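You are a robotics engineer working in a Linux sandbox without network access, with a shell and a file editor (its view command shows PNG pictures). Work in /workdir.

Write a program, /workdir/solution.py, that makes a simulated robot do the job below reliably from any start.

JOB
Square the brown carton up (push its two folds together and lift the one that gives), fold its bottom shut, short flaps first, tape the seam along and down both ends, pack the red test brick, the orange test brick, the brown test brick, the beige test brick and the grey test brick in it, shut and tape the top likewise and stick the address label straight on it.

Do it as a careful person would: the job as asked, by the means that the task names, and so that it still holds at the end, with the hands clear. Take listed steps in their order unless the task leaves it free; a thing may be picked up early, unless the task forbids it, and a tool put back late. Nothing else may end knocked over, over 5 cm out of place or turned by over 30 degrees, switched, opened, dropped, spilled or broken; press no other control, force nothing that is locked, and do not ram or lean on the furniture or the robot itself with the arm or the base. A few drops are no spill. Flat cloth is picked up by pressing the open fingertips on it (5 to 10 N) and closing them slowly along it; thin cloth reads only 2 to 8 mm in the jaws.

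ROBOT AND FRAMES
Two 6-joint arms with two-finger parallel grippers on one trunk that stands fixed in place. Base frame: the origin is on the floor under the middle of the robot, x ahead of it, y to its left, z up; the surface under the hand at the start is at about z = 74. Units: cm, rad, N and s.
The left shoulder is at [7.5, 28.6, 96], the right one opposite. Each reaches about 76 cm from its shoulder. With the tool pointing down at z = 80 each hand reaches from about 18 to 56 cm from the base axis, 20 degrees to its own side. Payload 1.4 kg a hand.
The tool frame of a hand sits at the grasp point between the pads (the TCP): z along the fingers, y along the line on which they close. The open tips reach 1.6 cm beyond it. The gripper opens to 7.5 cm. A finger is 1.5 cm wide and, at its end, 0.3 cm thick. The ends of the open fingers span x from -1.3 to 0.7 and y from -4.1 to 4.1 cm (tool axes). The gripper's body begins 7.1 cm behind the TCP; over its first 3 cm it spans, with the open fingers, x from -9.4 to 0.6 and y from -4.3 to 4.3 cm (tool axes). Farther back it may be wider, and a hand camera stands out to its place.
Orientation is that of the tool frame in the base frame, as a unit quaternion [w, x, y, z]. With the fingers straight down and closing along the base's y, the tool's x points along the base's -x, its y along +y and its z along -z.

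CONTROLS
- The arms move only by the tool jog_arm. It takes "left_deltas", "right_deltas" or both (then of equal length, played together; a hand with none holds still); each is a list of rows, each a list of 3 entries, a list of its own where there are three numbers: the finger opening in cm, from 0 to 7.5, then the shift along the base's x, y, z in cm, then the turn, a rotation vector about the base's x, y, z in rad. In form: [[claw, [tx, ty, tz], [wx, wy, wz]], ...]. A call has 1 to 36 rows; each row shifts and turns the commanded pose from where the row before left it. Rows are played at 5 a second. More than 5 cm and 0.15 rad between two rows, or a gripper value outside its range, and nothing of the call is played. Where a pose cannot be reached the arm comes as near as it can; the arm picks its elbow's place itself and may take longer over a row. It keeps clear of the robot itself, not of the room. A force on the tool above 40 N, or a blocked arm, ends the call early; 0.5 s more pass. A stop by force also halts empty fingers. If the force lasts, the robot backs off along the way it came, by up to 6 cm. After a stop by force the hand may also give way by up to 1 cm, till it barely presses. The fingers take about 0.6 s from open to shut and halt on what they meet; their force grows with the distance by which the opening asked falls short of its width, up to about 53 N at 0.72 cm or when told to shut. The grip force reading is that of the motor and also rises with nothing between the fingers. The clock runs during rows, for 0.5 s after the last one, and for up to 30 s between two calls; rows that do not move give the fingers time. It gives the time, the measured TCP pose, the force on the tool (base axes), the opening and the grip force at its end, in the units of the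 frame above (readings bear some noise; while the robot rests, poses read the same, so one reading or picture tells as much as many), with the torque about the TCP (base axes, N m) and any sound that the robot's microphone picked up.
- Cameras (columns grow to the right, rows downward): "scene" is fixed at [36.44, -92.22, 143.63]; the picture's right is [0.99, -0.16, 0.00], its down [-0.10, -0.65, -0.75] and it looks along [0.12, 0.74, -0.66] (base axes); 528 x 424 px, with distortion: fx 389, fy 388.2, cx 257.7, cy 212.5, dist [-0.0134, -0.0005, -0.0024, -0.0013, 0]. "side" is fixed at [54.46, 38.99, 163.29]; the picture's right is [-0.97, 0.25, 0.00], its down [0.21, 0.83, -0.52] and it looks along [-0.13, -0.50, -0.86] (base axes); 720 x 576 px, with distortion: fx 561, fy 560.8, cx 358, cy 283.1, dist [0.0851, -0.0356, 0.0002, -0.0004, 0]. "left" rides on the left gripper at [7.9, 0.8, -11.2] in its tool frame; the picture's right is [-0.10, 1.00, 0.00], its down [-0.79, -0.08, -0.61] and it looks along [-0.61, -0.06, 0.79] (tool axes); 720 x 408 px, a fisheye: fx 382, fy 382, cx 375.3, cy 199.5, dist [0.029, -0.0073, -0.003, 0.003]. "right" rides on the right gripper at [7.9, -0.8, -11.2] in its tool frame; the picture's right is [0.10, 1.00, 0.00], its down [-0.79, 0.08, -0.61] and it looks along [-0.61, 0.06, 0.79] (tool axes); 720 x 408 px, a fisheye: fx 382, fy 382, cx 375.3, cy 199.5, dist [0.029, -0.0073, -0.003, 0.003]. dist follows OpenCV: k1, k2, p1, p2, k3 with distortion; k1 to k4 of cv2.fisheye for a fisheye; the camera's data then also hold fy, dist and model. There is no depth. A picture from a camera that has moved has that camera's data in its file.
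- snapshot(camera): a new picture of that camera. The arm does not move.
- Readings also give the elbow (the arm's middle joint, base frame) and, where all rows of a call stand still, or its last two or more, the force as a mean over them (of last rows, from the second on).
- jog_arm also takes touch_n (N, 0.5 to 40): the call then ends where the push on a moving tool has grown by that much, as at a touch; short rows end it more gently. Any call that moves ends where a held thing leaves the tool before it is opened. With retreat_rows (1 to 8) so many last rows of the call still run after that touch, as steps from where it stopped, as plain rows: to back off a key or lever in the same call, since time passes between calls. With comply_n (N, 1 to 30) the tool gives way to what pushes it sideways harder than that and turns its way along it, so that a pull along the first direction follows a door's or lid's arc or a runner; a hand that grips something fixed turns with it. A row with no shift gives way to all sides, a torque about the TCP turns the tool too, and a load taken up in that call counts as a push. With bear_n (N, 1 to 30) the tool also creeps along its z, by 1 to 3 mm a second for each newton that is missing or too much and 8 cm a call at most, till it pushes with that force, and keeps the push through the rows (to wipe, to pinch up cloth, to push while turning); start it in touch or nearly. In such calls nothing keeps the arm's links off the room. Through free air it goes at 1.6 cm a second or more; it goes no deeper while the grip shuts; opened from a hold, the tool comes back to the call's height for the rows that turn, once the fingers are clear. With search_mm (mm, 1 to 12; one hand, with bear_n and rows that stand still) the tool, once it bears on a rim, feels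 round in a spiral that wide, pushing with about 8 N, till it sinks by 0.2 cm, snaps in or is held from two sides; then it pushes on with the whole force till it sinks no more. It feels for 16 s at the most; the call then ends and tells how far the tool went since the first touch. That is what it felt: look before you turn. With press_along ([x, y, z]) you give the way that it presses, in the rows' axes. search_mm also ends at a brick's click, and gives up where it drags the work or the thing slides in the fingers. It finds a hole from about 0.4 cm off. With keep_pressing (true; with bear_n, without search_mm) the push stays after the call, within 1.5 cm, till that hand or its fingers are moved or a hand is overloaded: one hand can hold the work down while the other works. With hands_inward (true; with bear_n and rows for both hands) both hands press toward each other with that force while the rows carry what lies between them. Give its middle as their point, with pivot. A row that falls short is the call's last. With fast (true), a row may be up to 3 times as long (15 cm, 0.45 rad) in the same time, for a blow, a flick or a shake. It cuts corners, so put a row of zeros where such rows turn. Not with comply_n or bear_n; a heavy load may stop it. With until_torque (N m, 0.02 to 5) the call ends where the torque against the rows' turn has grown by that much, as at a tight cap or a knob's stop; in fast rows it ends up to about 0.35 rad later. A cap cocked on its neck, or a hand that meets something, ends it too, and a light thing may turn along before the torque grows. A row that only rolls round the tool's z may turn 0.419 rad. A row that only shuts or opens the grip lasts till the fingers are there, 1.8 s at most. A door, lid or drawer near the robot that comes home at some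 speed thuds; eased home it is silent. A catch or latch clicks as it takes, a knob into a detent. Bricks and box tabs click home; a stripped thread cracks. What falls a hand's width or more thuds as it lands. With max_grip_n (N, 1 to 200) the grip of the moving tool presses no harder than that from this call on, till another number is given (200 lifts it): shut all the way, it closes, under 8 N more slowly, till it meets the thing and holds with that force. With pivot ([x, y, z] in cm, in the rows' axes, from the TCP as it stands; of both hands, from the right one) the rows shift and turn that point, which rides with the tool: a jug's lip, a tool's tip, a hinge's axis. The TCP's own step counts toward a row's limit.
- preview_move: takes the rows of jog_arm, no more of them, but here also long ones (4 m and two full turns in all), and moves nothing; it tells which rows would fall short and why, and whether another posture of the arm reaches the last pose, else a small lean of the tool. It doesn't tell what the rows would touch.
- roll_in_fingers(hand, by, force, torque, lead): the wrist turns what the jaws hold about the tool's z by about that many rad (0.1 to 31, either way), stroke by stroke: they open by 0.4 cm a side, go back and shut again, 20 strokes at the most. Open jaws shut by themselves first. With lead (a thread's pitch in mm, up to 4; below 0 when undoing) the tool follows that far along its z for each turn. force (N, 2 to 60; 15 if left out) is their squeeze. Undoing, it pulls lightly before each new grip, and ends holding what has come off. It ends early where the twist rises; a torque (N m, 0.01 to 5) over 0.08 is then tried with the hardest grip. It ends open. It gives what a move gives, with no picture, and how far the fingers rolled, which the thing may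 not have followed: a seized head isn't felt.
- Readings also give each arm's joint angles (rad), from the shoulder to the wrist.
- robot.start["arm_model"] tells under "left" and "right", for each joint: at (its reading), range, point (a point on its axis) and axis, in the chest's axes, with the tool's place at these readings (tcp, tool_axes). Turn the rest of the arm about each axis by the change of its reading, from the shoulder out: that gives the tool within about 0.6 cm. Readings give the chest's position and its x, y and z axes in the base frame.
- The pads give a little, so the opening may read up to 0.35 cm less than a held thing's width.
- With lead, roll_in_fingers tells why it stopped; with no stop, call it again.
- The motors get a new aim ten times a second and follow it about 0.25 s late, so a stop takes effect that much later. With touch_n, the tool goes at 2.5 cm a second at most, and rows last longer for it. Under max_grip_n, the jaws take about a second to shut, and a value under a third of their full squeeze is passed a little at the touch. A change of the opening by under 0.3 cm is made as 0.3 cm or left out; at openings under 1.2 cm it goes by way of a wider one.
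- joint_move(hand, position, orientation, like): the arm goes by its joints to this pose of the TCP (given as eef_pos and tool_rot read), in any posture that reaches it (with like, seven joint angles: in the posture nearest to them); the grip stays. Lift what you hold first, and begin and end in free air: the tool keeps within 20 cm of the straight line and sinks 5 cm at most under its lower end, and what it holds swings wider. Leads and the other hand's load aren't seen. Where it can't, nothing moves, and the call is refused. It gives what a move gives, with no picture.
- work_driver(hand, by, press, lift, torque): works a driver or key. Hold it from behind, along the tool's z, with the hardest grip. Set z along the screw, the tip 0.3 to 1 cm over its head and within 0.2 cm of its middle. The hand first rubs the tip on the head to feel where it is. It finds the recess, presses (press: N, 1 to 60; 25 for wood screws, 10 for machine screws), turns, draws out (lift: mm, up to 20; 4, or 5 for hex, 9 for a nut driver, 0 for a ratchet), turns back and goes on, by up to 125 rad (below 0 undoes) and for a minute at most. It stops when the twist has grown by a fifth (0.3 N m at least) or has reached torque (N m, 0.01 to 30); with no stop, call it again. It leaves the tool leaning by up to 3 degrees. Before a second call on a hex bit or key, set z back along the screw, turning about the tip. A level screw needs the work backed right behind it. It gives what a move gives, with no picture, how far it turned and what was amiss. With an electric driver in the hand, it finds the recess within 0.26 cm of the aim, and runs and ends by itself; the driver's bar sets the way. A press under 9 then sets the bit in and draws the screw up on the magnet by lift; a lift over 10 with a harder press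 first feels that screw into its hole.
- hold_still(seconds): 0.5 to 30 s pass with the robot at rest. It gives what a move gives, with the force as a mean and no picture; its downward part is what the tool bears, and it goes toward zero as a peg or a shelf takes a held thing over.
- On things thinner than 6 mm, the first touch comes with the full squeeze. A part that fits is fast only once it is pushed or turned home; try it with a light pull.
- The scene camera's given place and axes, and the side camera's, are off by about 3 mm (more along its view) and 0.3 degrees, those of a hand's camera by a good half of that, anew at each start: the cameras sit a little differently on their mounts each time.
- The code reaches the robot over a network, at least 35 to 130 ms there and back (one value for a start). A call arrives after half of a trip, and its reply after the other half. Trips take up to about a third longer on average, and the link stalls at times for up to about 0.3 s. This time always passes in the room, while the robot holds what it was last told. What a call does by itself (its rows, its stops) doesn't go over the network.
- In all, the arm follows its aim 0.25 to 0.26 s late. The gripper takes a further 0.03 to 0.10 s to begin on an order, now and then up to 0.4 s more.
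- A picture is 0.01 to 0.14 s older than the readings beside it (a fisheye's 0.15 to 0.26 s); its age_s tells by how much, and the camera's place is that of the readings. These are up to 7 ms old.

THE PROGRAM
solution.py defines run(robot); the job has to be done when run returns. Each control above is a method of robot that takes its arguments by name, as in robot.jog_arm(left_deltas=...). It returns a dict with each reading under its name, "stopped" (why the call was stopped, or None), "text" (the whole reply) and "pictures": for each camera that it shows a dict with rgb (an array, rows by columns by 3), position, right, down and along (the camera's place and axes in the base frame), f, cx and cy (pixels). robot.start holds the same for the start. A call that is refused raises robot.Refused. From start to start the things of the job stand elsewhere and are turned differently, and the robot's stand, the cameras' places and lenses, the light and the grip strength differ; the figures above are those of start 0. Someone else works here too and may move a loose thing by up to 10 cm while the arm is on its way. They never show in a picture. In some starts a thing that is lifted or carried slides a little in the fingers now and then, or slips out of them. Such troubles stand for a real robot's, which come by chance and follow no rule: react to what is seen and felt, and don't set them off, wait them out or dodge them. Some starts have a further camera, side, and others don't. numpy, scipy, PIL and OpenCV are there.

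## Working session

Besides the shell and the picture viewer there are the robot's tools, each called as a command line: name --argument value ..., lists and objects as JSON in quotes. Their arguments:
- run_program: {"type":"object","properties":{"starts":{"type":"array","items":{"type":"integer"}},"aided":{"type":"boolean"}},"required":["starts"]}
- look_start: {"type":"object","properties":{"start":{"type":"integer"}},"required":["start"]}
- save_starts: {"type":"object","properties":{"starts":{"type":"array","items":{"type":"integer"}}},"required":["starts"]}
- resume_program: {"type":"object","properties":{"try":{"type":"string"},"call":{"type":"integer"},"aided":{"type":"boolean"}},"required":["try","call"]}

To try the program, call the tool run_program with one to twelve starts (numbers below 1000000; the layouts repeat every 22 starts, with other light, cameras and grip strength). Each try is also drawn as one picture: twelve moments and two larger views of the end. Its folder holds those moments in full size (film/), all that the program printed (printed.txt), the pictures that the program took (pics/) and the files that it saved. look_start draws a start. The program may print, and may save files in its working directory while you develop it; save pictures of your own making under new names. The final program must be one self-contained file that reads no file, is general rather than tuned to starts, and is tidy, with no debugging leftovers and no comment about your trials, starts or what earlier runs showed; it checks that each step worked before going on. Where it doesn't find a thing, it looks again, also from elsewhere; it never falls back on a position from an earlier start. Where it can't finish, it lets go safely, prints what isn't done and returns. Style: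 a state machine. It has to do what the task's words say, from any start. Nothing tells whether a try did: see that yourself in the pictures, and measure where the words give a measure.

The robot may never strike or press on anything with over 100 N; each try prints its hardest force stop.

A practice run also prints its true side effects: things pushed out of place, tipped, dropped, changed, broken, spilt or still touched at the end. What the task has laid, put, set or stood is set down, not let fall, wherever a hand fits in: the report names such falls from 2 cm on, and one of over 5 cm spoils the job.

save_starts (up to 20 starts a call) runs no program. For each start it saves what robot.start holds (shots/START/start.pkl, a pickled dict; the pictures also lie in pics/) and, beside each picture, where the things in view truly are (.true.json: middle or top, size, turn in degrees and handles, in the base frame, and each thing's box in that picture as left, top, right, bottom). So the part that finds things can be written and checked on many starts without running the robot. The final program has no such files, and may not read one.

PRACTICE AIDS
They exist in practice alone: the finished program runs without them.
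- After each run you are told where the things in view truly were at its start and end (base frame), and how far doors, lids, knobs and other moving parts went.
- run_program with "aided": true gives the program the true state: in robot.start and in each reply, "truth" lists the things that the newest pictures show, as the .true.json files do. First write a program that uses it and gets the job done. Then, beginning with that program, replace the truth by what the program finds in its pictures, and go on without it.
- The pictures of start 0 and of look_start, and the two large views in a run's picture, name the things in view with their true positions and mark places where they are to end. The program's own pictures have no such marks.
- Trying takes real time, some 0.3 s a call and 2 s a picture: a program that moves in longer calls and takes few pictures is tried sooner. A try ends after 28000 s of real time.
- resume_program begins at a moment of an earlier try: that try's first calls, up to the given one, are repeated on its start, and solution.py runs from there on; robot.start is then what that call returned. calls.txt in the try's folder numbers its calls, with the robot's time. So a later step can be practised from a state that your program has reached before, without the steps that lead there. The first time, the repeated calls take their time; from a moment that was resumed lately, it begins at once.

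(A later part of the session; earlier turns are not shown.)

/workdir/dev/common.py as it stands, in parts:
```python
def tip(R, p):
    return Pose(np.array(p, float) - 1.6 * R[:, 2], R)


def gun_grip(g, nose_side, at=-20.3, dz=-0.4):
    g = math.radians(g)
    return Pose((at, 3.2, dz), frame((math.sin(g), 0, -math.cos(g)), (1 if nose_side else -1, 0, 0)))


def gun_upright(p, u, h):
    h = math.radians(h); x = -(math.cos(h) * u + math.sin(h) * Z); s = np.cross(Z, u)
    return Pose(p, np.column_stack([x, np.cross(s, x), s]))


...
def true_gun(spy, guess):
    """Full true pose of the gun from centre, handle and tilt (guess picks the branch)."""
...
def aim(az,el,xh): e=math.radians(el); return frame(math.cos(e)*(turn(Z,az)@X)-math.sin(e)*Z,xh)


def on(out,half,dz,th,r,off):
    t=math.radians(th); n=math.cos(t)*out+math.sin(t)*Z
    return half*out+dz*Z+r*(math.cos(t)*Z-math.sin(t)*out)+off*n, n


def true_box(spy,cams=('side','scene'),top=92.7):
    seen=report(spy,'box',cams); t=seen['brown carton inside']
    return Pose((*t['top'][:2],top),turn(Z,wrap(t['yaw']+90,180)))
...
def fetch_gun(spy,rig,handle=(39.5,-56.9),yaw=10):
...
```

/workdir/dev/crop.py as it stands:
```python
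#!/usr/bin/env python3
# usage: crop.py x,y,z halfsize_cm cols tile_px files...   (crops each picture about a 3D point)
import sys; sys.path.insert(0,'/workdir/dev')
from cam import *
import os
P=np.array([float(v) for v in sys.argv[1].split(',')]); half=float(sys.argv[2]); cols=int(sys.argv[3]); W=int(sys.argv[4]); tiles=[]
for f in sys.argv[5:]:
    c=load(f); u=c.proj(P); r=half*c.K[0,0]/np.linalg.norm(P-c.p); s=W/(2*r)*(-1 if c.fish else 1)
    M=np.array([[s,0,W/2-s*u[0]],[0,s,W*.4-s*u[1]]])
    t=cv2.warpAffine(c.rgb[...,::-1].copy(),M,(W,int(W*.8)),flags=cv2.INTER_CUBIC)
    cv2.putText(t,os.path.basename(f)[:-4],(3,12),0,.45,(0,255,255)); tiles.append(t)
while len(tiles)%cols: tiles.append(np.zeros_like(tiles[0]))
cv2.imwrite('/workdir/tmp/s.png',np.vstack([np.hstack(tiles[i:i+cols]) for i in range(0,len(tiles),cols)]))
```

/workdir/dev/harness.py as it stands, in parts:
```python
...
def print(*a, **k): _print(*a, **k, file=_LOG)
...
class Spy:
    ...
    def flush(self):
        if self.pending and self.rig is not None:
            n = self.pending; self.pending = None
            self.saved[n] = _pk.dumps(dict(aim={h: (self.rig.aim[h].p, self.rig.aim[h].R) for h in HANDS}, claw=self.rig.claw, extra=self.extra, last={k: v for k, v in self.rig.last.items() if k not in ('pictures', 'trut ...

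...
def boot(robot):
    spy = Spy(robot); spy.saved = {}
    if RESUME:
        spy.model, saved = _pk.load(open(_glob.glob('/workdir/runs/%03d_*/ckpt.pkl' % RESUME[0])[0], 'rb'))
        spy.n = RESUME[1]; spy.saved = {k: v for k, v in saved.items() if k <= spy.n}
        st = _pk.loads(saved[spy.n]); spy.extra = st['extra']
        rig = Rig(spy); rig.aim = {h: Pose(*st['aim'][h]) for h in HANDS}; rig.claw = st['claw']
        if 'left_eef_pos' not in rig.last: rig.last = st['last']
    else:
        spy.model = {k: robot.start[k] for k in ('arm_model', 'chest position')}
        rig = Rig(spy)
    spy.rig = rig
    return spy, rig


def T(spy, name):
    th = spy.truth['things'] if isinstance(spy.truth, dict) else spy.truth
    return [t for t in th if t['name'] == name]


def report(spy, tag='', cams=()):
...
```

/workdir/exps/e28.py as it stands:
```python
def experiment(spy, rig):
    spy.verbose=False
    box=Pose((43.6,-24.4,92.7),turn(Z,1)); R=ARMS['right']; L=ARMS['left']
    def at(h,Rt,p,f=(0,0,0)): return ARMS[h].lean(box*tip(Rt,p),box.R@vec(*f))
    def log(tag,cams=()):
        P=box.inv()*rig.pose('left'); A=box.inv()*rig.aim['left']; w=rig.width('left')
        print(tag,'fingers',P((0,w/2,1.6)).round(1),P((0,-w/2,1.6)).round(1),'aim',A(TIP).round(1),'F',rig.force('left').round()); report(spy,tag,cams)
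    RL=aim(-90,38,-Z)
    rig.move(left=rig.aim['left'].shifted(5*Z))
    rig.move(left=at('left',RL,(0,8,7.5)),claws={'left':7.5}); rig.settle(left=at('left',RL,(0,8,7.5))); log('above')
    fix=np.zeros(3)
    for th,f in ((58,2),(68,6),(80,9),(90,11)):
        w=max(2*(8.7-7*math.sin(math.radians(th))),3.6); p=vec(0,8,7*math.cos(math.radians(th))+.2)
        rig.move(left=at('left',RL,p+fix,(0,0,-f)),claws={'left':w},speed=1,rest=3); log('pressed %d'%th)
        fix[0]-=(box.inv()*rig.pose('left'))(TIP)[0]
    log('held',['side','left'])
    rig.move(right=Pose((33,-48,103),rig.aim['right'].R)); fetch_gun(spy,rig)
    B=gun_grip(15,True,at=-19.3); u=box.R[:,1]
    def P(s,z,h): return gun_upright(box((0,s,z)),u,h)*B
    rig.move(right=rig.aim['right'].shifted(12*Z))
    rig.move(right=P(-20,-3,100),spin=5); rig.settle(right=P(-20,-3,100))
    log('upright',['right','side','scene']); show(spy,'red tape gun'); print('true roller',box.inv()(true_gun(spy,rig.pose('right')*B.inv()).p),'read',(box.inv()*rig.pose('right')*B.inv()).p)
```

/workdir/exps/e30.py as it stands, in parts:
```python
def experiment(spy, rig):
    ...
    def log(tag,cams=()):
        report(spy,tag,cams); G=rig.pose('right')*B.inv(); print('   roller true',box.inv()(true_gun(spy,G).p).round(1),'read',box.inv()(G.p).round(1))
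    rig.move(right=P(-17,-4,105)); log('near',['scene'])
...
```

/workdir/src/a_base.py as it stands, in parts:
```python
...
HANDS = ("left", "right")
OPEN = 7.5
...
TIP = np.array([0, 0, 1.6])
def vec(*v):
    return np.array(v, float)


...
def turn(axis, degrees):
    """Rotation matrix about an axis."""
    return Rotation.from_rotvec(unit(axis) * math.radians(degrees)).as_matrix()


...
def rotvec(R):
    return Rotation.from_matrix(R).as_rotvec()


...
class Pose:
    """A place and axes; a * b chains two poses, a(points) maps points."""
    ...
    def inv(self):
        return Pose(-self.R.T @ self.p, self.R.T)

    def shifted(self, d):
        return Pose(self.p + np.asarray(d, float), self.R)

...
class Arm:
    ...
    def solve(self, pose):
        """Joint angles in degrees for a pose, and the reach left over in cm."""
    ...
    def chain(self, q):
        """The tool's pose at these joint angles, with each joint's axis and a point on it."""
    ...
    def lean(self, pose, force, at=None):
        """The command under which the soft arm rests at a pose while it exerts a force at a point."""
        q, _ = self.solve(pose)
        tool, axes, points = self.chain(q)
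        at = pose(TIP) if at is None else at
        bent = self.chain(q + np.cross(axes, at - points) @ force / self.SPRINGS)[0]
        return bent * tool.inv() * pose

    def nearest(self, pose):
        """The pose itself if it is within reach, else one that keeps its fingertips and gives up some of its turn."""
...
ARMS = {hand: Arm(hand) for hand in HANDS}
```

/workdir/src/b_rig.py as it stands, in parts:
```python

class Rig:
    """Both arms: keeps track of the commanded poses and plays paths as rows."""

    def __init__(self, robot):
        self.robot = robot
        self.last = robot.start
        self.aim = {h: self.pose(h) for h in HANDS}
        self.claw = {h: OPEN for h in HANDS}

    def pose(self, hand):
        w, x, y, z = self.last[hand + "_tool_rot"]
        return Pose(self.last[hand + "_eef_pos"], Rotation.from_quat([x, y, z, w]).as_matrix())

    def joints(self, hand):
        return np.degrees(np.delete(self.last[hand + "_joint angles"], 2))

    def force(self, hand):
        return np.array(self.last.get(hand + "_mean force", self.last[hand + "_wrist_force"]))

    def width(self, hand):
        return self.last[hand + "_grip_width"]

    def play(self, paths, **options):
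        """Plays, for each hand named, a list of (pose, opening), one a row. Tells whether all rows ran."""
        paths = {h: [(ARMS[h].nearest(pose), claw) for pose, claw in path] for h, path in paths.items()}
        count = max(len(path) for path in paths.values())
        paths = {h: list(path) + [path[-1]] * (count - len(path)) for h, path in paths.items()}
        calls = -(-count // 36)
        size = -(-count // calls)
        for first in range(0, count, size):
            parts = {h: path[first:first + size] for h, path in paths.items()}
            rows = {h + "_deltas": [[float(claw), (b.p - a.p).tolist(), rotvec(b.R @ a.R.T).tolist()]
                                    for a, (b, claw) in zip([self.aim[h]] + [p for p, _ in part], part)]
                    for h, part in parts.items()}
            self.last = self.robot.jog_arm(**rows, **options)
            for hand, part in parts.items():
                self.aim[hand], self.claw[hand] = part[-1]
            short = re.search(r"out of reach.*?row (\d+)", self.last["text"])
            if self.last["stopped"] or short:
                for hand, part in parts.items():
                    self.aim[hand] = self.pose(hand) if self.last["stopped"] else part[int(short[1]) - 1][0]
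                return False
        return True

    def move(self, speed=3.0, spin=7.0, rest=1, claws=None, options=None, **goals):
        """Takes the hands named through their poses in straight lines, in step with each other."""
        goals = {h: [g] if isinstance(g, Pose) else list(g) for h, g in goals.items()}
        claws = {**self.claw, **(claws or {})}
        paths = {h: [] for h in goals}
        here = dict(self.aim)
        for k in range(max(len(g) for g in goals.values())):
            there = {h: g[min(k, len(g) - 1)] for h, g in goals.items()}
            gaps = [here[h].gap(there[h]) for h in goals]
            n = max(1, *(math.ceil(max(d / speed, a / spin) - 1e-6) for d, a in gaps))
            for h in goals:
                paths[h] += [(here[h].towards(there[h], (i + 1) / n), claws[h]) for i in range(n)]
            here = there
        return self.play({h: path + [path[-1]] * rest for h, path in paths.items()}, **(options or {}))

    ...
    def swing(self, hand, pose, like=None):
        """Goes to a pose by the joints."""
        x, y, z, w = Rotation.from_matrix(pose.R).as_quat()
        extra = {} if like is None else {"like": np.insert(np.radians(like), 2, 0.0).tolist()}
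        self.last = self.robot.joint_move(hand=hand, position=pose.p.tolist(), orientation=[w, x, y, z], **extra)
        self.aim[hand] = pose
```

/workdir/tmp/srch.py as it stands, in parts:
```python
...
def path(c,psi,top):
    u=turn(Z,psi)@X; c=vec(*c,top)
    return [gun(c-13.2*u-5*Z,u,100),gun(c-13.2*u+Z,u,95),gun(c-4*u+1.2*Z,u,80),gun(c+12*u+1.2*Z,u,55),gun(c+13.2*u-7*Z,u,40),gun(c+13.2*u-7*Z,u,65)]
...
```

View /workdir/tmp/s.png

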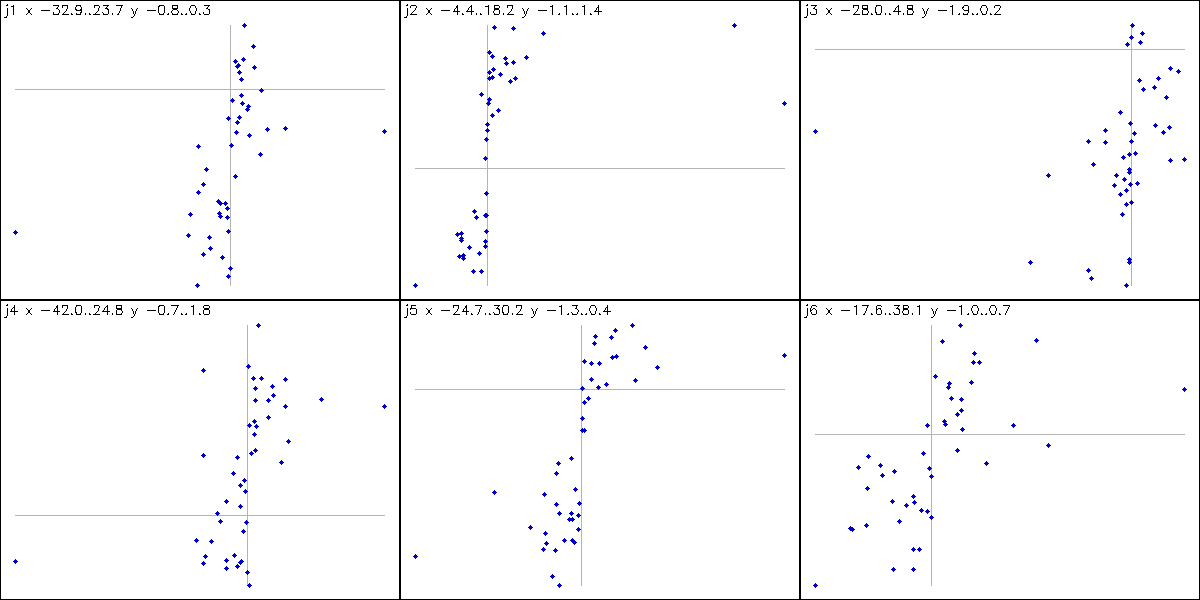

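```bash
cd /workdir; python3 - <<'E'
s=open('src/b_rig.py').read()
a=s.index('class Rig'); b=s.index('    def pose(self')
s=s[:a]+'''class Rig:
    """Both arms: keeps track of the poses aimed at and plays paths as rows, with the joints' friction made up for."""

    FRICTION = vec(0.27, 0.9, 0.35, 0.57, 0.47, 0.42)  # degrees by which each joint trails its command
    SAG = vec(0, 0.15, -0.8, 0, 0, 0)

    def __init__(self, robot):
        self.robot = robot
        self.last = robot.start
        self.aim = {h: self.pose(h) for h in HANDS}
        self.sent = dict(self.aim)
        self.drag = {h: np.zeros(6) for h in HANDS}
        self.claw = {h: OPEN for h in HANDS}

'''+s[b:]
a=s.index('    def play(self'); b=s.index('    def move(self')
s=s[:a]+'''    def commands(self, hand, poses):
        """What to command for these poses: each joint leads by its friction, in the way that it goes."""
        arm, out = ARMS[hand], []
        low, high = (arm.LIMITS + arm.RESERVE / 2).T
        before = arm.solve(self.aim[hand])[0]
        for pose in poses:
            q = arm.solve(pose)[0]
            self.drag[hand] = np.clip(self.drag[hand] + np.clip(3 * (q - before), -0.7, 0.7), -1, 1)
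            out.append(arm.chain(np.clip(q + self.drag[hand] * self.FRICTION + self.SAG, low, high))[0])
            before = q
        return out

    def play(self, paths, **options):
        """Plays, for each hand named, a list of (pose, opening), one a row. Tells whether all rows ran."""
        paths = {h: [(ARMS[h].nearest(pose), claw) for pose, claw in path] for h, path in paths.items()}
        count = max(len(path) for path in paths.values())
        paths = {h: list(path) + [path[-1]] * (count - len(path)) for h, path in paths.items()}
        calls = -(-count // 36)
        size = -(-count // calls)
        for first in range(0, count, size):
            parts = {h: path[first:first + size] for h, path in paths.items()}
            sent = {h: self.commands(h, [pose for pose, _ in part]) for h, part in parts.items()}
            rows = {h + "_deltas": [[float(claw), (b.p - a.p).tolist(), rotvec(b.R @ a.R.T).tolist()]
                                    for a, b, (_, claw) in zip([self.sent[h]] + sent[h], sent[h], part)]
                    for h, part in parts.items()}
            self.last = self.robot.jog_arm(**rows, **options)
            short = re.search(r"out of reach.*?row (\\d+)", self.last["text"])
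            row = int(short[1]) - 1 if short else -1
            for hand, part in parts.items():
                self.aim[hand], self.sent[hand], self.claw[hand] = part[row][0], sent[hand][row], part[row][1]
                if self.last["stopped"]:
                    self.aim[hand] = self.sent[hand] = self.pose(hand)
            if self.last["stopped"] or short:
                return False
        return True

'''+s[b:]
s=s.replace("speed=3.0, spin=7.0","speed=3.0, spin=6.0").replace("        self.aim[hand] = pose\n","        self.aim[hand] = self.sent[hand] = pose\n")
open('src/b_rig.py','w').write(s)
h=open('dev/harness.py').read()
h=h.replace("claw=self.rig.claw,","sent={h: (self.rig.sent[h].p, self.rig.sent[h].R) for h in HANDS}, drag=self.rig.drag, claw=self.rig.claw,")
h=h.replace("rig.claw = st['claw']","rig.claw = st['claw']; rig.sent = {h: Pose(*st.get('sent', st['aim'])[h]) for h in HANDS}; rig.drag = st.get('drag', rig.drag)")
open('dev/harness.py','w').write(h)
E
cat >> dev/common.py <<'E'


def long_flaps2(spy,rig,box):
    def at(h,Rt,p,f=(0,0,0)): return ARMS[h].lean(box*tip(Rt,p),box.R@vec(*f))
    def near(x,z,el,f=(0,0,0)): return at('right',aim(22,el,-Z),(x,2.5,z),f)
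    def far(th,roll,w,r=7,f=(0,0,0),back=0,el=20):
        p,n=on(X,8.7,0,th,r,.17); Q=turn(-Y,roll)
        return at('left',Q@aim(-90,el,-Z),p+(8+back)*Y-Q@X*max(w,.35)/2,f)
    def log(tag,cams=()):
        P=box.inv()*rig.pose('left'); A=box.inv()*rig.aim['left']; w=rig.width('left')
        print(tag,'fingers',P((0,w/2,1.6)).round(1),P((0,-w/2,1.6)).round(1),'aim',A(TIP).round(1),'F',rig.force('left').round(),'right',(box.inv()*rig.pose('right'))(TIP).round(1)); report(spy,tag,cams)
    ready=far(0,0,0,back=7)
    rig.move(right=[near(-12,14,45),near(-12,7.3,45)],left=[ready.shifted(3*Z),ready],claws={'right':0,'left':7.5}); log('ready')
    rig.move(left=far(0,0,0),speed=1.5); log('in',['side'])
    rig.move(left=far(0,0,0,f=(0,0,-1)),claws={'left':0},rest=3); log('pinched')
    rig.move(right=[near(-9,7.3,45,(2,0,0)),near(-5.5,6.5,45,(6,0,-2))],left=[far(0,0,0,f=(-2,0,-1)),far(0,0,0,f=(-6,0,-1))],speed=1,rest=2); log('near 1')
    rig.move(right=near(-3,4,50,(4,0,-5)),left=far(0,0,0,f=(-4,0,-1)),speed=1,rest=2); log('near 2')
    rig.move(right=near(-3,.3,55,(0,0,-8)),left=far(0,0,0,f=(0,0,-1)),speed=1,rest=2); log('near 3')
    rig.move(left=[far(t,t+6,0,f=(0,0,-1)) for t in (20,40,60,72)],speed=1,spin=5,rest=15); log('far 72',['side'])
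    rig.move(left=[far(t,t,0,f=(0,0,-1)) for t in (58,45)],speed=1,spin=5); log('far 45')
    rig.play({'left':[(far(45,roll,w,7.5,f=(-1,0,-1)),w) for roll,w in zip(np.linspace(45,0,10),np.linspace(1.5,6,10))]}); log('opened',['side'])
    for th,el,f,w in ((60,26,4,5),(75,32,5.5,4),(90,38,7,4),(90,38,11,4)):
        n=on(X,8.7,0,th,7,0)[1]
        rig.move(left=far(th,0,w,7,-f*n,el=el).shifted(.6*Z),claws={'left':w},speed=1,rest=2); log('pressed %d'%th)
    rig.move(right=[near(-5,6,50),near(-10,12,50).shifted(-8*Y)]); log('held',['side','left'])
E
dev/x 25 98 <<'E'
def experiment(spy, rig):
    spy.verbose=False
    box=true_box(spy,['side']); long_flaps2(spy,rig,box)
E
```

```text
built e32
```

resume_program --try "025_start4" --call 98 --aided true

```text
start 4: the program ran to its end; ended at 398 s after 20 calls; force stops 0; side effects: carton back bottom is still touched; carton front bottom is still touched; picture: runs/036_start4/film.png
truly, at the start (base frame, cm): brown carton middle [47.0, -11.5, 74.2], turned -90.0 degrees; test brick middle [41.1, 32.6, 75.6], turned -29.0 degrees; brown carton inside top [42.5, -11.5, 82.8], turned -90.0 degrees; test brick middle [56.7, 25.4, 75.6], turned 179.0 degrees; test brick middle [41.7, 8.1, 75.6], turned 173.0 degrees; test brick middle [36.0, 24.0, 75.6], turned 2.0 degrees; test brick middle [38.1, 16.0, 75.6], turned 20.0 degrees; address label middle [58.5, 13.0, 81.5], turned -90.0 degrees; brown carton left bottom flap middle [38.0, -8.0, 74.9], turned to 0.0 degrees (shut 90.0, open 0.0); brown carton front bottom flap middle [37.6, -11.5, 74.2], turned to 0.0 degrees (shut 90.0, open 0.0); brown carton left wall middle [47.0, -8.0, 74.9], turned to 2.0 degrees (shut 90.0, open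 0.0); brown carton back bottom flap middle [37.6, -28.5, 75.2], turned to 0.0 degrees (shut 90.0, open 0.0); brown carton right bottom flap middle [38.0, -32.0, 74.5], turned to -0.0 degrees (shut 90.0, open 0.0); brown carton left top flap middle [56.0, -8.0, 74.9], turned to 0.0 degrees (shut 90.0, open 0.0); brown carton back wall middle [47.0, -28.5, 75.2], turned to 178.0 degrees (shut 90.0, open 0.0); label feeder middle [61.1, 13.0, 77.7], turned -90.0 degrees
truly, at the end (base frame, cm): brown carton middle [33.2, -23.7, 87.6], turned -92.0 degrees; test brick middle [41.1, 32.6, 75.6], turned -29.0 degrees; brown carton inside top [41.8, -24.1, 92.1], turned -92.0 degrees; test brick middle [56.7, 25.4, 75.6], turned 179.0 degrees; test brick middle [41.7, 8.1, 75.6], turned 173.0 degrees; test brick middle [36.0, 24.0, 75.6], turned 2.0 degrees; test brick middle [38.1, 16.0, 75.6], turned 20.0 degrees; address label middle [58.5, 13.0, 81.5], turned -90.0 degrees; brown carton left bottom flap middle [42.0, -16.4, 92.3], turned to 90.0 degrees (shut 90.0, open 0.0); brown carton left wall middle [42.3, -12.1, 87.6], turned to 88.4 degrees (shut 90.0, open 0.0); brown carton front bottom flap middle [37.5, -23.9, 92.7], turned to 90.3 degrees (shut 90.0, open 0.0); brown carton back bottom flap middle [46.2, -24.7, 92.7], turned to 90.3 degrees (shut 90.0, open 0.0); brown carton back wall middle [50.5, -24.8, 87.6], turned to 91.6 degrees (shut 90.0, open 0.0); brown carton left top flap middle [42.3, -12.1, 78.6], turned to -0.0 degrees (shut 90.0, open 0.0); brown carton right bottom flap middle [41.7, -32.1, 92.3], turned to 90.1 degrees (shut 90.0, open 0.0); brown carton front top flap middle [33.4, -23.7, 78.3], turned to 2.3 degrees (shut 90.0,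 open 0.0)
truly, parts that move: brown carton left bottom flap turns from 90 (shut) to 0 (open) degrees: 0 at the start, 0 to 92 on the way, 90 at the end; brown carton front bottom flap turns from 90 (shut) to 0 (open) degrees: 0 at the start, 0 to 90.3 on the way, 90.3 at the end; brown carton left wall turns from 90 (shut) to 0 (open) degrees: 2 at the start, 2 to 88.5 on the way, 88.4 at the end; brown carton back bottom flap turns from 90 (shut) to 0 (open) degrees: 0 at the start, -2 to 90.3 on the way, 90.3 at the end; brown carton right bottom flap turns from 90 (shut) to 0 (open) degrees: -0 at the start, -0 to 90.1 on the way, 90.1 at the end; brown carton left top flap turns from 90 (shut) to 0 (open) degrees: 0 at the start, 0 to 0 on the way, -0 at the end; brown carton back wall turns from 90 (shut) to 0 (open) degrees: 178 at the start, 91.5 to 178 on the way, 91.6 at the end; brown carton right wall turns from 90 (shut) to 0 (open) degrees: 87.7 at the start, 87.7 to 88.5 on the way, 88.5 at the end
```

```bash
cd /workdir; dev/o 260; d=$(dev/l); tail -1 $d/calls.txt; python3 dev/crop.py 43,-20,94 18 2 450 $(ls $d/pics/*.png | tail -4)
```

```text
   TRUE box kbf 0; kw 92; fbf 0; lbf 92; ltf -0; lw 88; rbf 90; rw 88; carton [33.1, -23.7, 87.6] yaw -93.0 tilt 90
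ready fingers [12.5 14.7  7.3] [ 5.  14.7  7.2] aim [ 8.7 15.   7. ] F [15. -6.  2.] right [-12.3   3.4   8.1]
   TRUE ready kbf 0; kw 92; fbf 0; ftf 1; lbf 92; ltf -0; lw 88; rbf 90; carton [33.1, -23.7, 87.6] yaw -93.0 tilt 90
in fingers [12.4  7.6  7.5] [4.9 7.7 7.4] aim [8.7 8.  7. ] F [-7.  5. -1.] right [-12.3   3.4   8.1]
   TRUE in kbf 0; kw 92; fbf 0; ftf 1; lbf 92; ltf -0; lw 88; rbf 90; carton [33.1, -23.7, 87.6] yaw -93.0 tilt 90
pinched fingers [8.8 7.7 6.6] [8.6 7.7 6.6] aim [8.6 8.2 6.1] F [-5.  3.  0.] right [-12.3   3.4   8.1]
   TRUE pinched kbf -2; kw 92; fbf 0; ftf 1; lbf 89; ltf -0; lw 88; rbf 90; carton [33.0, -23.8, 87.7] yaw -92.0 tilt 90
near 1 fingers [8.7 7.5 6.7] [8.4 7.5 6.7] aim [4.5 6.9 5.9] F [-3.  5.  1.] right [-5.8  3.2  6.3]
   TRUE near 1 kbf -0; kw 92; fbf 27; ftf 1; lbf 89; lw 88; rbf 90; rw 88; carton [33.4, -23.7, 87.7] yaw -92.0 tilt 90
near 2 fingers [9.  7.6 6.7] [8.7 7.6 6.7] aim [5.9 7.3 5.9] F [-7.  5. -4.] right [-3.4  3.2  4. ]
   TRUE near 2 kbf -1; kw 92; fbf 57; ftf 0; lbf 89; lw 88; rbf 90; rw 88; carton [33.5, -23.8, 87.6] yaw -92.0 tilt 90
near 3 fingers [9.2 7.9 6.7] [9.  7.9 6.7] aim [8.6 8.2 6.1] F [-2.  1.  0.] right [-2.9  3.6  0.9]
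   TRUE near 3 kbf -1; kw 92; fbf 90; ftf 2; lbf 90; lw 88; rbf 90; rw 88; carton [33.3, -23.8, 87.6] yaw -93.0 tilt 90
far 72 fingers [2.7 7.9 2.5] [2.7 7.9 2.3] aim [1.9 8.1 0.9] F [1. 1. 4.] right [-2.9  3.6  0.9]
   TRUE far 72 kbf 75; kw 92; fbf 90; ftf 2; lbf 90; ltf -0; lw 88; rbf 90; carton [33.3, -23.8, 87.6] yaw -92.0 tilt 90
far 45 fingers [4.5 8.  5.3] [4.3 8.  5.1] aim [3.5 8.2 3.7] F [0. 0. 0.] right [-2.9  3.7  0.9]
   TRUE far 45 kbf 44; kw 92; fbf 90; ftf 2; lbf 90; lw 88; rbf 90; rw 88; carton [33.3, -23.7, 87.6] yaw -92.0 tilt 90
opened fingers [4.  7.8 5.5] [-2.   7.7  5.4] aim [-0.3  8.1  4.4] F [-6.  4.  1.] right [-2.9  3.7  0.9]
   TRUE opened kbf 49; kw 92; fbf 90; ftf 2; lbf 90; lw 88; rbf 90; rw 88; carton [33.3, -23.7, 87.6] yaw -92.0 tilt 90
pressed 60 fingers [2.5 7.8 3.9] [-2.5  7.8  3.9] aim [-1.8  8.7  1.1] F [-1.  3.  3.] right [-2.9  3.7  0.9]
   TRUE pressed 60 kbf 67; kw 92; fbf 90; ftf 2; lbf 90; lw 88; rbf 90; rw 88; carton [33.3, -23.7, 87.6] yaw -92.0 tilt 90
pressed 75 fingers [1.1 8.  1.6] [-2.9  8.   1.7] aim [-2.2  9.5 -1.7] F [-6.  6.  2.] right [-2.9  3.7  0.9]
   TRUE pressed 75 kbf 87; kw 92; fbf 90; ftf 2; lbf 90; ltf -0; lw 88; rbf 90; carton [33.3, -23.7, 87.6] yaw -92.0 tilt 90
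pressed 90 fingers [1.9 7.7 1. ] [-2.1  7.7  0.9] aim [-1.8 10.3 -4.3] F [-6.  6.  5.] right [-2.9  3.7  0.9]
   TRUE pressed 90 kbf 90; kw 92; fbf 90; ftf 2; lbf 90; ltf -0; lw 88; rbf 90; carton [33.3, -23.7, 87.6] yaw -92.0 tilt 90
pressed 90 fingers [1.8 7.7 0.8] [-2.2  7.7  0.7] aim [-2.9 11.9 -6.9] F [-2.  3. 11.] right [-2.9  3.7  0.9]
   TRUE pressed 90 kbf 90; kw 92; fbf 90; ftf 2; lbf 90; ltf -0; lw 88; rbf 90; carton [33.3, -23.7, 87.6] yaw -92.0 tilt 90
held fingers [1.8 7.7 0.8] [-2.2  7.7  0.7] aim [-2.9 11.9 -6.9] F [-4.  3. 10.] right [-10.   -4.6  12.4]
   TRUE held kbf 90; kw 92; fbf 90; ftf 2; lbf 90; ltf -0; lw 88; rbf 90; carton [33.2, -23.7, 87.6] yaw -92.0 tilt 90
118 398.2 s snapshot
```

View /workdir/tmp/s.png

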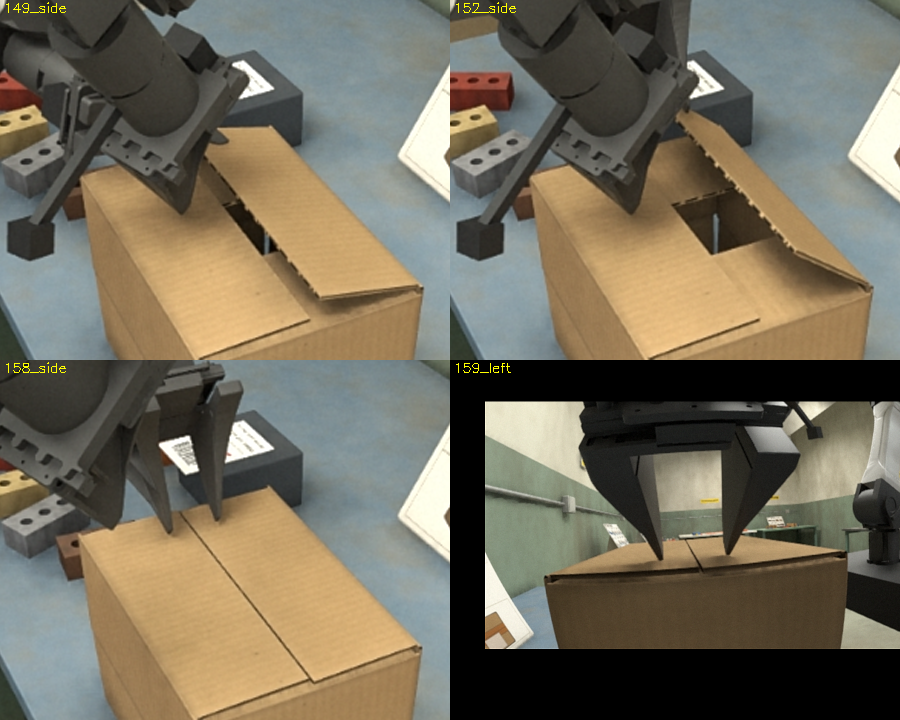

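```bash
cd /workdir
dev/x 36 118 <<'E'
def experiment(spy, rig):
    spy.verbose=False
    box=Pose((41.9,-24.2,92.7),turn(Z,-2)); R=ARMS['right']; L=ARMS['left']
    rig.move(right=Pose((33,-48,103),rig.aim['right'].R)); fetch_gun(spy,rig)
    B=gun_grip(15,True,at=-19.3); u=box.R[:,1]
    def P(s,z,h,f=(0,0,0)):
        G=gun_upright(box((0,s,z)),u,h); return R.lean(R.lean(G*B,box.R@vec(*f),G.p),5*Z,G((-12,5,0)))
    def log(tag,cams=()):
        report(spy,tag,cams); G=rig.pose('right')*B.inv(); t=box.inv()*true_gun(spy,G); g=box.inv()*G; print('   roller true',t.p.round(1),t.R[:,2],'read',g.p.round(1),g.R[:,2]); return box*t
    rig.move(right=rig.aim['right'].shifted(14*Z))
    rig.move(right=P(-20,3,75),spin=5); t=log('upright',['scene'])
    B=t.inv()*rig.pose('right'); spy.extra['B']=(B.p,B.R); print(B.p,B.R)
    rig.move(right=P(-10,4,65)); log('above',['scene'])
    rig.move(right=P(-10,1.4,65,(0,0,-10)),speed=1,rest=4); log('pressed',['scene','left'])
    rig.move(right=P(-2,1.4,65,(0,3,-10)),speed=.6,rest=3); log('rolled',['scene','left'])
    rig.move(right=P(-1,5,65),speed=.6,rest=3); log('lifted',['scene','left','side'])
E
```

```text
built e33
```

resume_program --try "036_start4" --call 118 --aided true

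```text
start 4: the program ran to its end; ended at 462 s after 38 calls; force stops 0; side effects: carton back bottom is still touched; carton front bottom is still touched; carton gun is still touched; picture: runs/037_start4/film.png
truly, at the start (base frame, cm): brown carton middle [47.0, -11.5, 74.2], turned -90.0 degrees; test brick middle [41.1, 32.6, 75.6], turned -29.0 degrees; brown carton inside top [42.5, -11.5, 82.8], turned -90.0 degrees; test brick middle [56.7, 25.4, 75.6], turned 179.0 degrees; test brick middle [41.7, 8.1, 75.6], turned 173.0 degrees; test brick middle [36.0, 24.0, 75.6], turned 2.0 degrees; test brick middle [38.1, 16.0, 75.6], turned 20.0 degrees; address label middle [58.5, 13.0, 81.5], turned -90.0 degrees; brown carton left bottom flap middle [38.0, -8.0, 74.9], turned to 0.0 degrees (shut 90.0, open 0.0); brown carton front bottom flap middle [37.6, -11.5, 74.2], turned to 0.0 degrees (shut 90.0, open 0.0); brown carton left wall middle [47.0, -8.0, 74.9], turned to 2.0 degrees (shut 90.0, open 0.0); brown carton back bottom flap middle [37.6, -28.5, 75.2], turned to 0.0 degrees (shut 90.0, open 0.0); brown carton right bottom flap middle [38.0, -32.0, 74.5], turned to -0.0 degrees (shut 90.0, open 0.0); brown carton left top flap middle [56.0, -8.0, 74.9], turned to 0.0 degrees (shut 90.0, open 0.0); brown carton back wall middle [47.0, -28.5, 75.2], turned to 178.0 degrees (shut 90.0, open 0.0); label feeder middle [61.1, 13.0, 77.7], turned -90.0 degrees
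truly, at the end (base frame, cm): brown carton middle [33.5, -23.7, 87.6], turned -92.0 degrees; test brick middle [41.1, 32.6, 75.6], turned -29.0 degrees; brown carton inside top [42.2, -24.1, 92.1], turned -92.0 degrees; test brick middle [56.7, 25.4, 75.6], turned 179.0 degrees; test brick middle [41.7, 8.1, 75.6], turned 173.0 degrees; test brick middle [36.0, 24.0, 75.6], turned 2.0 degrees; test brick middle [38.1, 16.0, 75.6], turned 20.0 degrees; address label middle [58.5, 13.0, 81.5], turned -90.0 degrees; brown carton left bottom flap middle [42.4, -16.4, 92.3], turned to 90.2 degrees (shut 90.0, open 0.0); red tape gun middle [42.3, -22.7, 113.1], turned -90.0 degrees; brown carton left wall middle [42.7, -12.1, 87.6], turned to 88.4 degrees (shut 90.0, open 0.0); brown carton front bottom flap middle [37.9, -23.9, 92.7], turned to 90.3 degrees (shut 90.0, open 0.0); brown carton back bottom flap middle [46.6, -24.7, 92.7], turned to 90.3 degrees (shut 90.0, open 0.0); brown carton back wall middle [50.9, -24.8, 87.6], turned to 91.6 degrees (shut 90.0, open 0.0); brown carton left top flap middle [42.7, -12.1, 78.6], turned to -0.0 degrees (shut 90.0, open 0.0); brown carton right bottom flap middle [42.0, -32.2, 92.3], turned to 90.1 degrees (shut 90.0, open 0.0)
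truly, parts that move: brown carton left bottom flap turns from 90 (shut) to 0 (open) degrees: 0 at the start, 0 to 92 on the way, 90.2 at the end; brown carton front bottom flap turns from 90 (shut) to 0 (open) degrees: 0 at the start, 0 to 90.3 on the way, 90.3 at the end; brown carton left wall turns from 90 (shut) to 0 (open) degrees: 2 at the start, 2 to 88.5 on the way, 88.4 at the end; brown carton back bottom flap turns from 90 (shut) to 0 (open) degrees: 0 at the start, -2 to 90.3 on the way, 90.3 at the end; brown carton right bottom flap turns from 90 (shut) to 0 (open) degrees: -0 at the start, -0 to 90.1 on the way, 90.1 at the end; brown carton left top flap turns from 90 (shut) to 0 (open) degrees: 0 at the start, 0 to 0 on the way, -0 at the end; brown carton back wall turns from 90 (shut) to 0 (open) degrees: 178 at the start, 91.5 to 178 on the way, 91.6 at the end; brown carton right wall turns from 90 (shut) to 0 (open) degrees: 87.7 at the start, 87.7 to 88.5 on the way, 88.4 at the end
```

```bash
cd /workdir; dev/o 260; d=$(dev/l); tail -1 $d/calls.txt; python3 dev/crop.py 42,-28,95 16 3 400 $(ls $d/pics/*.png | tail -7 | sed 2d)
```

```text
   TRUE staged kbf 90; kw 92; fbf 90; lbf 90; ltf -0; lw 88; rbf 90; carton [33.2, -23.7, 87.6] yaw -92.0 tilt 90; pe gun [42.1, -56.9, 76.9] yaw 49.0 tilt 0
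   TRUE upright kbf 90; kw 92; fbf 90; lbf 90; ltf -0; lw 88; rbf 90; carton [33.2, -23.7, 87.6] yaw -92.0 tilt 90; pe gun [41.1, -44.3, 111.0] yaw -78.0 tilt 93
   roller true [  0.6 -18.7   3.6] [-1.   -0.05 -0.05] read [  0.3 -19.7   4.3] [-1.   -0.01 -0.02]
[-19.82   3.45  -0.73] [[ 0.95  0.05  0.29]
 [ 0.04 -1.    0.04]
 [ 0.3  -0.03 -0.96]]
   TRUE above kbf 90; kw 92; fbf 90; lbf 90; ltf -0; lw 88; rbf 90; carton [33.2, -23.7, 87.6] yaw -92.0 tilt 90; pe gun [41.9, -31.7, 112.4] yaw -90.0 tilt 90
   roller true [ 0.3 -9.8  5.1] [-1.   -0.03 -0.  ] read [ 0.1 -9.1  4.7] [-1.   -0.01 -0.01]
   TRUE pressed kbf 90; kw 92; fbf 90; lbf 90; ltf -0; lw 88; rbf 90; carton [33.6, -23.8, 87.6] yaw -92.0 tilt 90; pe gun [41.5, -31.8, 108.9] yaw -95.0 tilt 88
   roller true [-0.6 -9.8  1.6] [-1.   -0.01  0.03] read [-1.1 -9.   0.8] [-1.    0.    0.04]
   TRUE rolled kbf 90; kw 92; fbf 90; lbf 90; ltf -0; lw 88; rbf 90; carton [33.5, -23.7, 87.6] yaw -92.0 tilt 90; pe gun [42.6, -22.6, 109.0] yaw -89.0 tilt 90
   roller true [ 0.7 -0.   1.6] [-1.   -0.05 -0.  ] read [0.3 1.6 0.8] [-1.   -0.04 -0.  ]
   TRUE lifted kbf 90; kw 92; fbf 90; lbf 90; ltf -0; lw 88; rbf 90; carton [33.5, -23.7, 87.6] yaw -92.0 tilt 90; pe gun [42.3, -22.7, 113.1] yaw -90.0 tilt 90
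   roller true [ 0.4 -0.9  5.8] [-1.   -0.03 -0.  ] read [-0.1  0.1  5.1] [-1.   -0.01 -0.  ]
156 461.4 s snapshot
```

View /workdir/tmp/s.png

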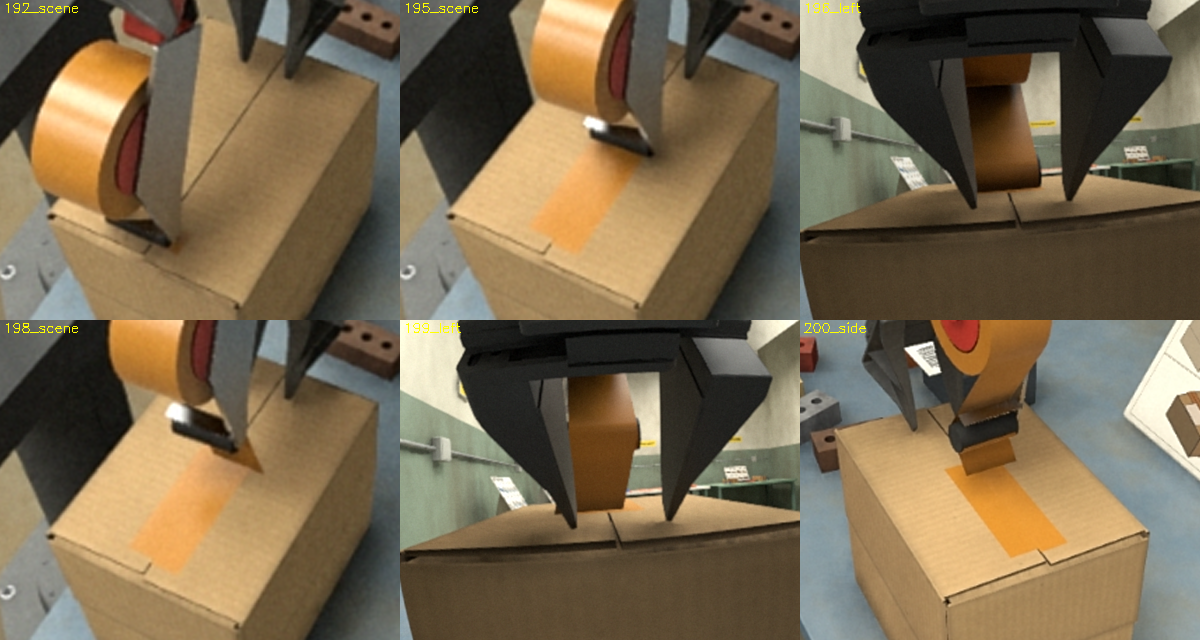

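```bash
cd /workdir
cat >> dev/common.py <<'E'


def gun_tools(spy,rig,box):
    B=Pose(*spy.extra['B']); u=box.R[:,1]; R=ARMS['right']
    def P(s,z,h,f=(0,0,0),v=0):
        G=gun_upright(box((v,s,z)),u,h); return R.lean(R.lean(G*B,box.R@vec(*f),G.p),5*Z,G((-12,5,0)))
    def log(tag,cams=()):
        seen=report(spy,tag,cams); G=rig.pose('right')*B.inv(); g=box.inv()*G
        t=box.inv()*true_gun(spy,G) if T(spy,'red tape gun') else g
        print('   roller true',t.p.round(1),t.R[:,2],'h %.0f'%math.degrees(math.atan2(-t.R[2,0],-t.R[1,0])),'read',g.p.round(1),'F',rig.force('right').round()); return box*t
    return P,log
E
dev/x 37 156 <<'E'
def experiment(spy, rig):
    spy.verbose=False
    box=Pose((42.2,-24.2,92.7),turn(Z,-2)); P,log=gun_tools(spy,rig,box)
    rig.move(right=P(-2,1.0,65,(0,0,-10)),speed=1,rest=3); log('pressed',['scene'])
    rig.move(left=[box*tip(aim(-90,38,-Z),(0,9,3)),box*tip(aim(-90,30,-Z),(0,18,6)),Pose((40,25,100),aim(-30,45,-Z))]); log('left gone')
    for s,h in ((4,55),(10,45)):
        rig.move(right=P(s,1.0,h,(0,2,-10)),speed=.8,rest=2); log('rolled',['scene'])
    rig.move(right=P(12,1.0,40,(0,2,-6)),speed=.5,rest=2); log('edge',['left'])
    rig.move(right=P(14,.5,35,(0,1,-2)),speed=.5,rest=2); log('over',['left'])
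    rig.move(right=P(14,-3,35,(0,0,-2)),speed=.5,rest=2); log('down',['left'])
    rig.move(right=P(13.5,-6,35,(0,-1,-2)),speed=.5,rest=2); log('down',['left','side'])
    for h in (55,70):
        rig.move(right=P(14,-6,h,(0,0,-2)),speed=.5,spin=3,rest=2); log('tilt',['left'])
    rig.move(right=P(22,-4,60),speed=.7,rest=2); log('away',['left','side'])
E
```

```text
built e34
```

resume_program --try "037_start4" --call 156 --aided true

```text
start 4: the program ran to its end; ended at 499 s after 23 calls; force stops 0; side effects: carton gun is still touched; picture: runs/038_start4/film.png
truly, at the start (base frame, cm): brown carton middle [47.0, -11.5, 74.2], turned -90.0 degrees; test brick middle [41.1, 32.6, 75.6], turned -29.0 degrees; brown carton inside top [42.5, -11.5, 82.8], turned -90.0 degrees; test brick middle [56.7, 25.4, 75.6], turned 179.0 degrees; test brick middle [41.7, 8.1, 75.6], turned 173.0 degrees; test brick middle [36.0, 24.0, 75.6], turned 2.0 degrees; test brick middle [38.1, 16.0, 75.6], turned 20.0 degrees; address label middle [58.5, 13.0, 81.5], turned -90.0 degrees; brown carton left bottom flap middle [38.0, -8.0, 74.9], turned to 0.0 degrees (shut 90.0, open 0.0); brown carton front bottom flap middle [37.6, -11.5, 74.2], turned to 0.0 degrees (shut 90.0, open 0.0); brown carton left wall middle [47.0, -8.0, 74.9], turned to 2.0 degrees (shut 90.0, open 0.0); brown carton back bottom flap middle [37.6, -28.5, 75.2], turned to 0.0 degrees (shut 90.0, open 0.0); brown carton right bottom flap middle [38.0, -32.0, 74.5], turned to -0.0 degrees (shut 90.0, open 0.0); brown carton left top flap middle [56.0, -8.0, 74.9], turned to 0.0 degrees (shut 90.0, open 0.0); brown carton back wall middle [47.0, -28.5, 75.2], turned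 to 178.0 degrees (shut 90.0, open 0.0); label feeder middle [61.1, 13.0, 77.7], turned -90.0 degrees
truly, at the end (base frame, cm): brown carton middle [33.0, -24.5, 87.6], turned -92.0 degrees; test brick middle [41.1, 32.6, 75.6], turned -29.0 degrees; brown carton inside top [41.7, -24.8, 92.1], turned -92.0 degrees; test brick middle [56.7, 25.4, 75.6], turned 179.0 degrees; test brick middle [41.7, 8.1, 75.6], turned 173.0 degrees; test brick middle [36.0, 24.0, 75.6], turned 2.0 degrees; test brick middle [38.1, 16.0, 75.6], turned 20.0 degrees; address label middle [58.5, 13.0, 81.5], turned -90.0 degrees; red tape gun middle [43.7, 1.1, 103.8], turned -90.0 degrees; brown carton left wall middle [42.1, -12.8, 87.6], turned to 88.4 degrees (shut 90.0, open 0.0); brown carton left bottom flap middle [41.8, -17.1, 92.3], turned to 90.0 degrees (shut 90.0, open 0.0); brown carton left top flap middle [42.1, -12.8, 78.7], turned to -0.0 degrees (shut 90.0, open 0.0); brown carton back bottom flap middle [46.1, -25.4, 92.7], turned to 90.3 degrees (shut 90.0, open 0.0); brown carton front bottom flap middle [37.4, -24.6, 92.7], turned to 90.3 degrees (shut 90.0, open 0.0); label feeder middle [61.1, 13.0, 77.7], turned -90.0 degrees; brown carton back wall middle [50.4, -25.5, 87.6], turned to 91.6 degrees (shut 90.0, open 0.0)
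truly, parts that move: brown carton left bottom flap turns from 90 (shut) to 0 (open) degrees: 0 at the start, 0 to 90.2 on the way, 90 at the end; brown carton front bottom flap turns from 90 (shut) to 0 (open) degrees: 0 at the start, 0 to 90.3 on the way, 90.3 at the end; brown carton left wall turns from 90 (shut) to 0 (open) degrees: 2 at the start, 2 to 88.4 on the way, 88.4 at the end; brown carton back bottom flap turns from 90 (shut) to 0 (open) degrees: 0 at the start, 0 to 90.3 on the way, 90.3 at the end; brown carton right bottom flap turns from 90 (shut) to 0 (open) degrees: -0 at the start, -0 to 90.1 on the way, 90 at the end; brown carton left top flap turns from 90 (shut) to 0 (open) degrees: 0 at the start, 0 to 0 on the way, -0 at the end; brown carton back wall turns from 90 (shut) to 0 (open) degrees: 178 at the start, 91.6 to 178 on the way, 91.6 at the end; brown carton front top flap turns from 90 (shut) to 0 (open) degrees: 2.3 at the start, 2.3 to 2.3 on the way, 2.3 at the end
```

```bash
cd /workdir; dev/o 260; d=$(dev/l); tail -1 $d/calls.txt; python3 dev/crop.py 42,-13,92 14 3 400 $(ls $d/pics/*.png | tail -9)
```

```text
   TRUE pressed kbf 90; kw 92; fbf 90; lbf 90; ltf -0; lw 88; rbf 90; carton [33.5, -23.8, 87.6] yaw -92.0 tilt 90; pe gun [42.5, -23.5, 108.9] yaw -92.0 tilt 89
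   roller true [ 0.1 -1.6  1.6] [-1.   -0.02  0.02] h 62 read [-0.3 -0.6  0.7] F [-0.  3.  7.]
   TRUE left gone kbf 90; kw 92; fbf 90; lbf 90; lw 88; rbf 90; rw 88; carton [33.5, -23.8, 87.6] yaw -92.0 tilt 90; pe gun [42.5, -23.6, 108.9] yaw -92.0 tilt 89
   roller true [ 0.1 -1.8  1.6] [-1.   -0.02  0.02] h 61 read [-0.3 -0.6  0.7] F [0. 3. 7.]
   TRUE rolled kbf 90; kw 92; fbf 90; lbf 90; ltf -0; lw 88; rbf 90; carton [33.5, -23.7, 87.6] yaw -92.0 tilt 90; pe gun [43.3, -14.3, 108.4] yaw -88.0 tilt 91
   roller true [1.2 5.5 1.6] [-1.   -0.05 -0.02] h 53 read [0.2 6.9 0.5] F [-2. -4.  3.]
   TRUE rolled kbf 90; kw 92; fbf 90; lbf 90; ltf -0; lw 88; carton [33.5, -23.7, 87.6] yaw -92.0 tilt 90; pe gun [43.8, -5.6, 107.3] yaw -88.0 tilt 90
   roller true [ 1.4 11.8  1.5] [-1.   -0.07 -0.  ] h 43 read [ 0.3 12.9  0.3] F [-2. -7.  2.]
   TRUE edge kbf 90; kw 92; fbf 90; lbf 90; ltf -0; lw 88; carton [33.0, -24.0, 87.6] yaw -92.0 tilt 90; pe gun [44.3, -0.7, 103.8] yaw -86.0 tilt 89
   roller true [ 1.8 16.8 -2. ] [-0.99 -0.11  0.02] h 43 read [ 0.3 17.7 -2.9] F [-3. -9. -6.]
   TRUE over kbf 90; kw 92; fbf 90; lbf 90; ltf -0; lw 88; carton [33.0, -24.0, 87.6] yaw -92.0 tilt 90; pe gun [44.2, 0.8, 104.8] yaw -88.0 tilt 90
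   roller true [ 1.8 15.9  0.5] [-1.   -0.07 -0.  ] h 33 read [-0.1 16.6 -0.7] F [-2. -3. -4.]
   TRUE down kbf 90; kw 92; fbf 90; lbf 90; ltf -0; lw 88; carton [33.0, -24.0, 87.6] yaw -92.0 tilt 90; pe gun [44.0, 0.4, 101.6] yaw -89.0 tilt 90
   roller true [ 1.5 15.4 -2.6] [-1.   -0.06 -0.  ] h 32 read [-0.4 16.  -3.8] F [-1. -1. -3.]
   TRUE down kbf 90; kw 92; fbf 90; lbf 90; ltf -0; lw 88; carton [33.0, -24.0, 87.6] yaw -92.0 tilt 90; pe gun [44.1, -0.7, 98.7] yaw -90.0 tilt 90
   roller true [ 1.5 13.9 -5.2] [-1.   -0.05 -0.  ] h 30 read [-0.5 14.2 -6.5] F [-1.  3. -2.]
   TRUE tilt kbf 90; kw 92; fbf 90; lbf 90; ltf -0; lw 88; carton [33.0, -24.0, 87.6] yaw -92.0 tilt 90; pe gun [43.5, -4.8, 100.8] yaw -90.0 tilt 90
   roller true [ 0.9 14.4 -5.8] [-1.   -0.05 -0.  ] h 51 read [-0.4 15.5 -6.6] F [ 4.  8. -4.]
   TRUE tilt kbf 90; kw 92; fbf 90; lbf 90; ltf -0; lw 88; rbf 90; carton [33.0, -24.4, 87.6] yaw -92.0 tilt 90; pe gun [43.2, -8.6, 102.0] yaw -89.0 tilt 90
   roller true [ 0.5 14.8 -5.5] [-1.   -0.05 -0.  ] h 67 read [-0.1 16.2 -5.9] F [ 4.  7. -2.]
   TRUE away kbf 90; kw 92; fbf 90; lbf 90; ltf -0; lw 88; carton [33.0, -24.5, 87.6] yaw -92.0 tilt 90; pe gun [43.7, 1.1, 103.8] yaw -90.0 tilt 91
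   roller true [ 1.  21.5 -3.2] [-1.   -0.03 -0.02] h 56 read [-0.4 22.9 -3.8] F [ -3. -10.  -8.]
179 499.1 s snapshot
```

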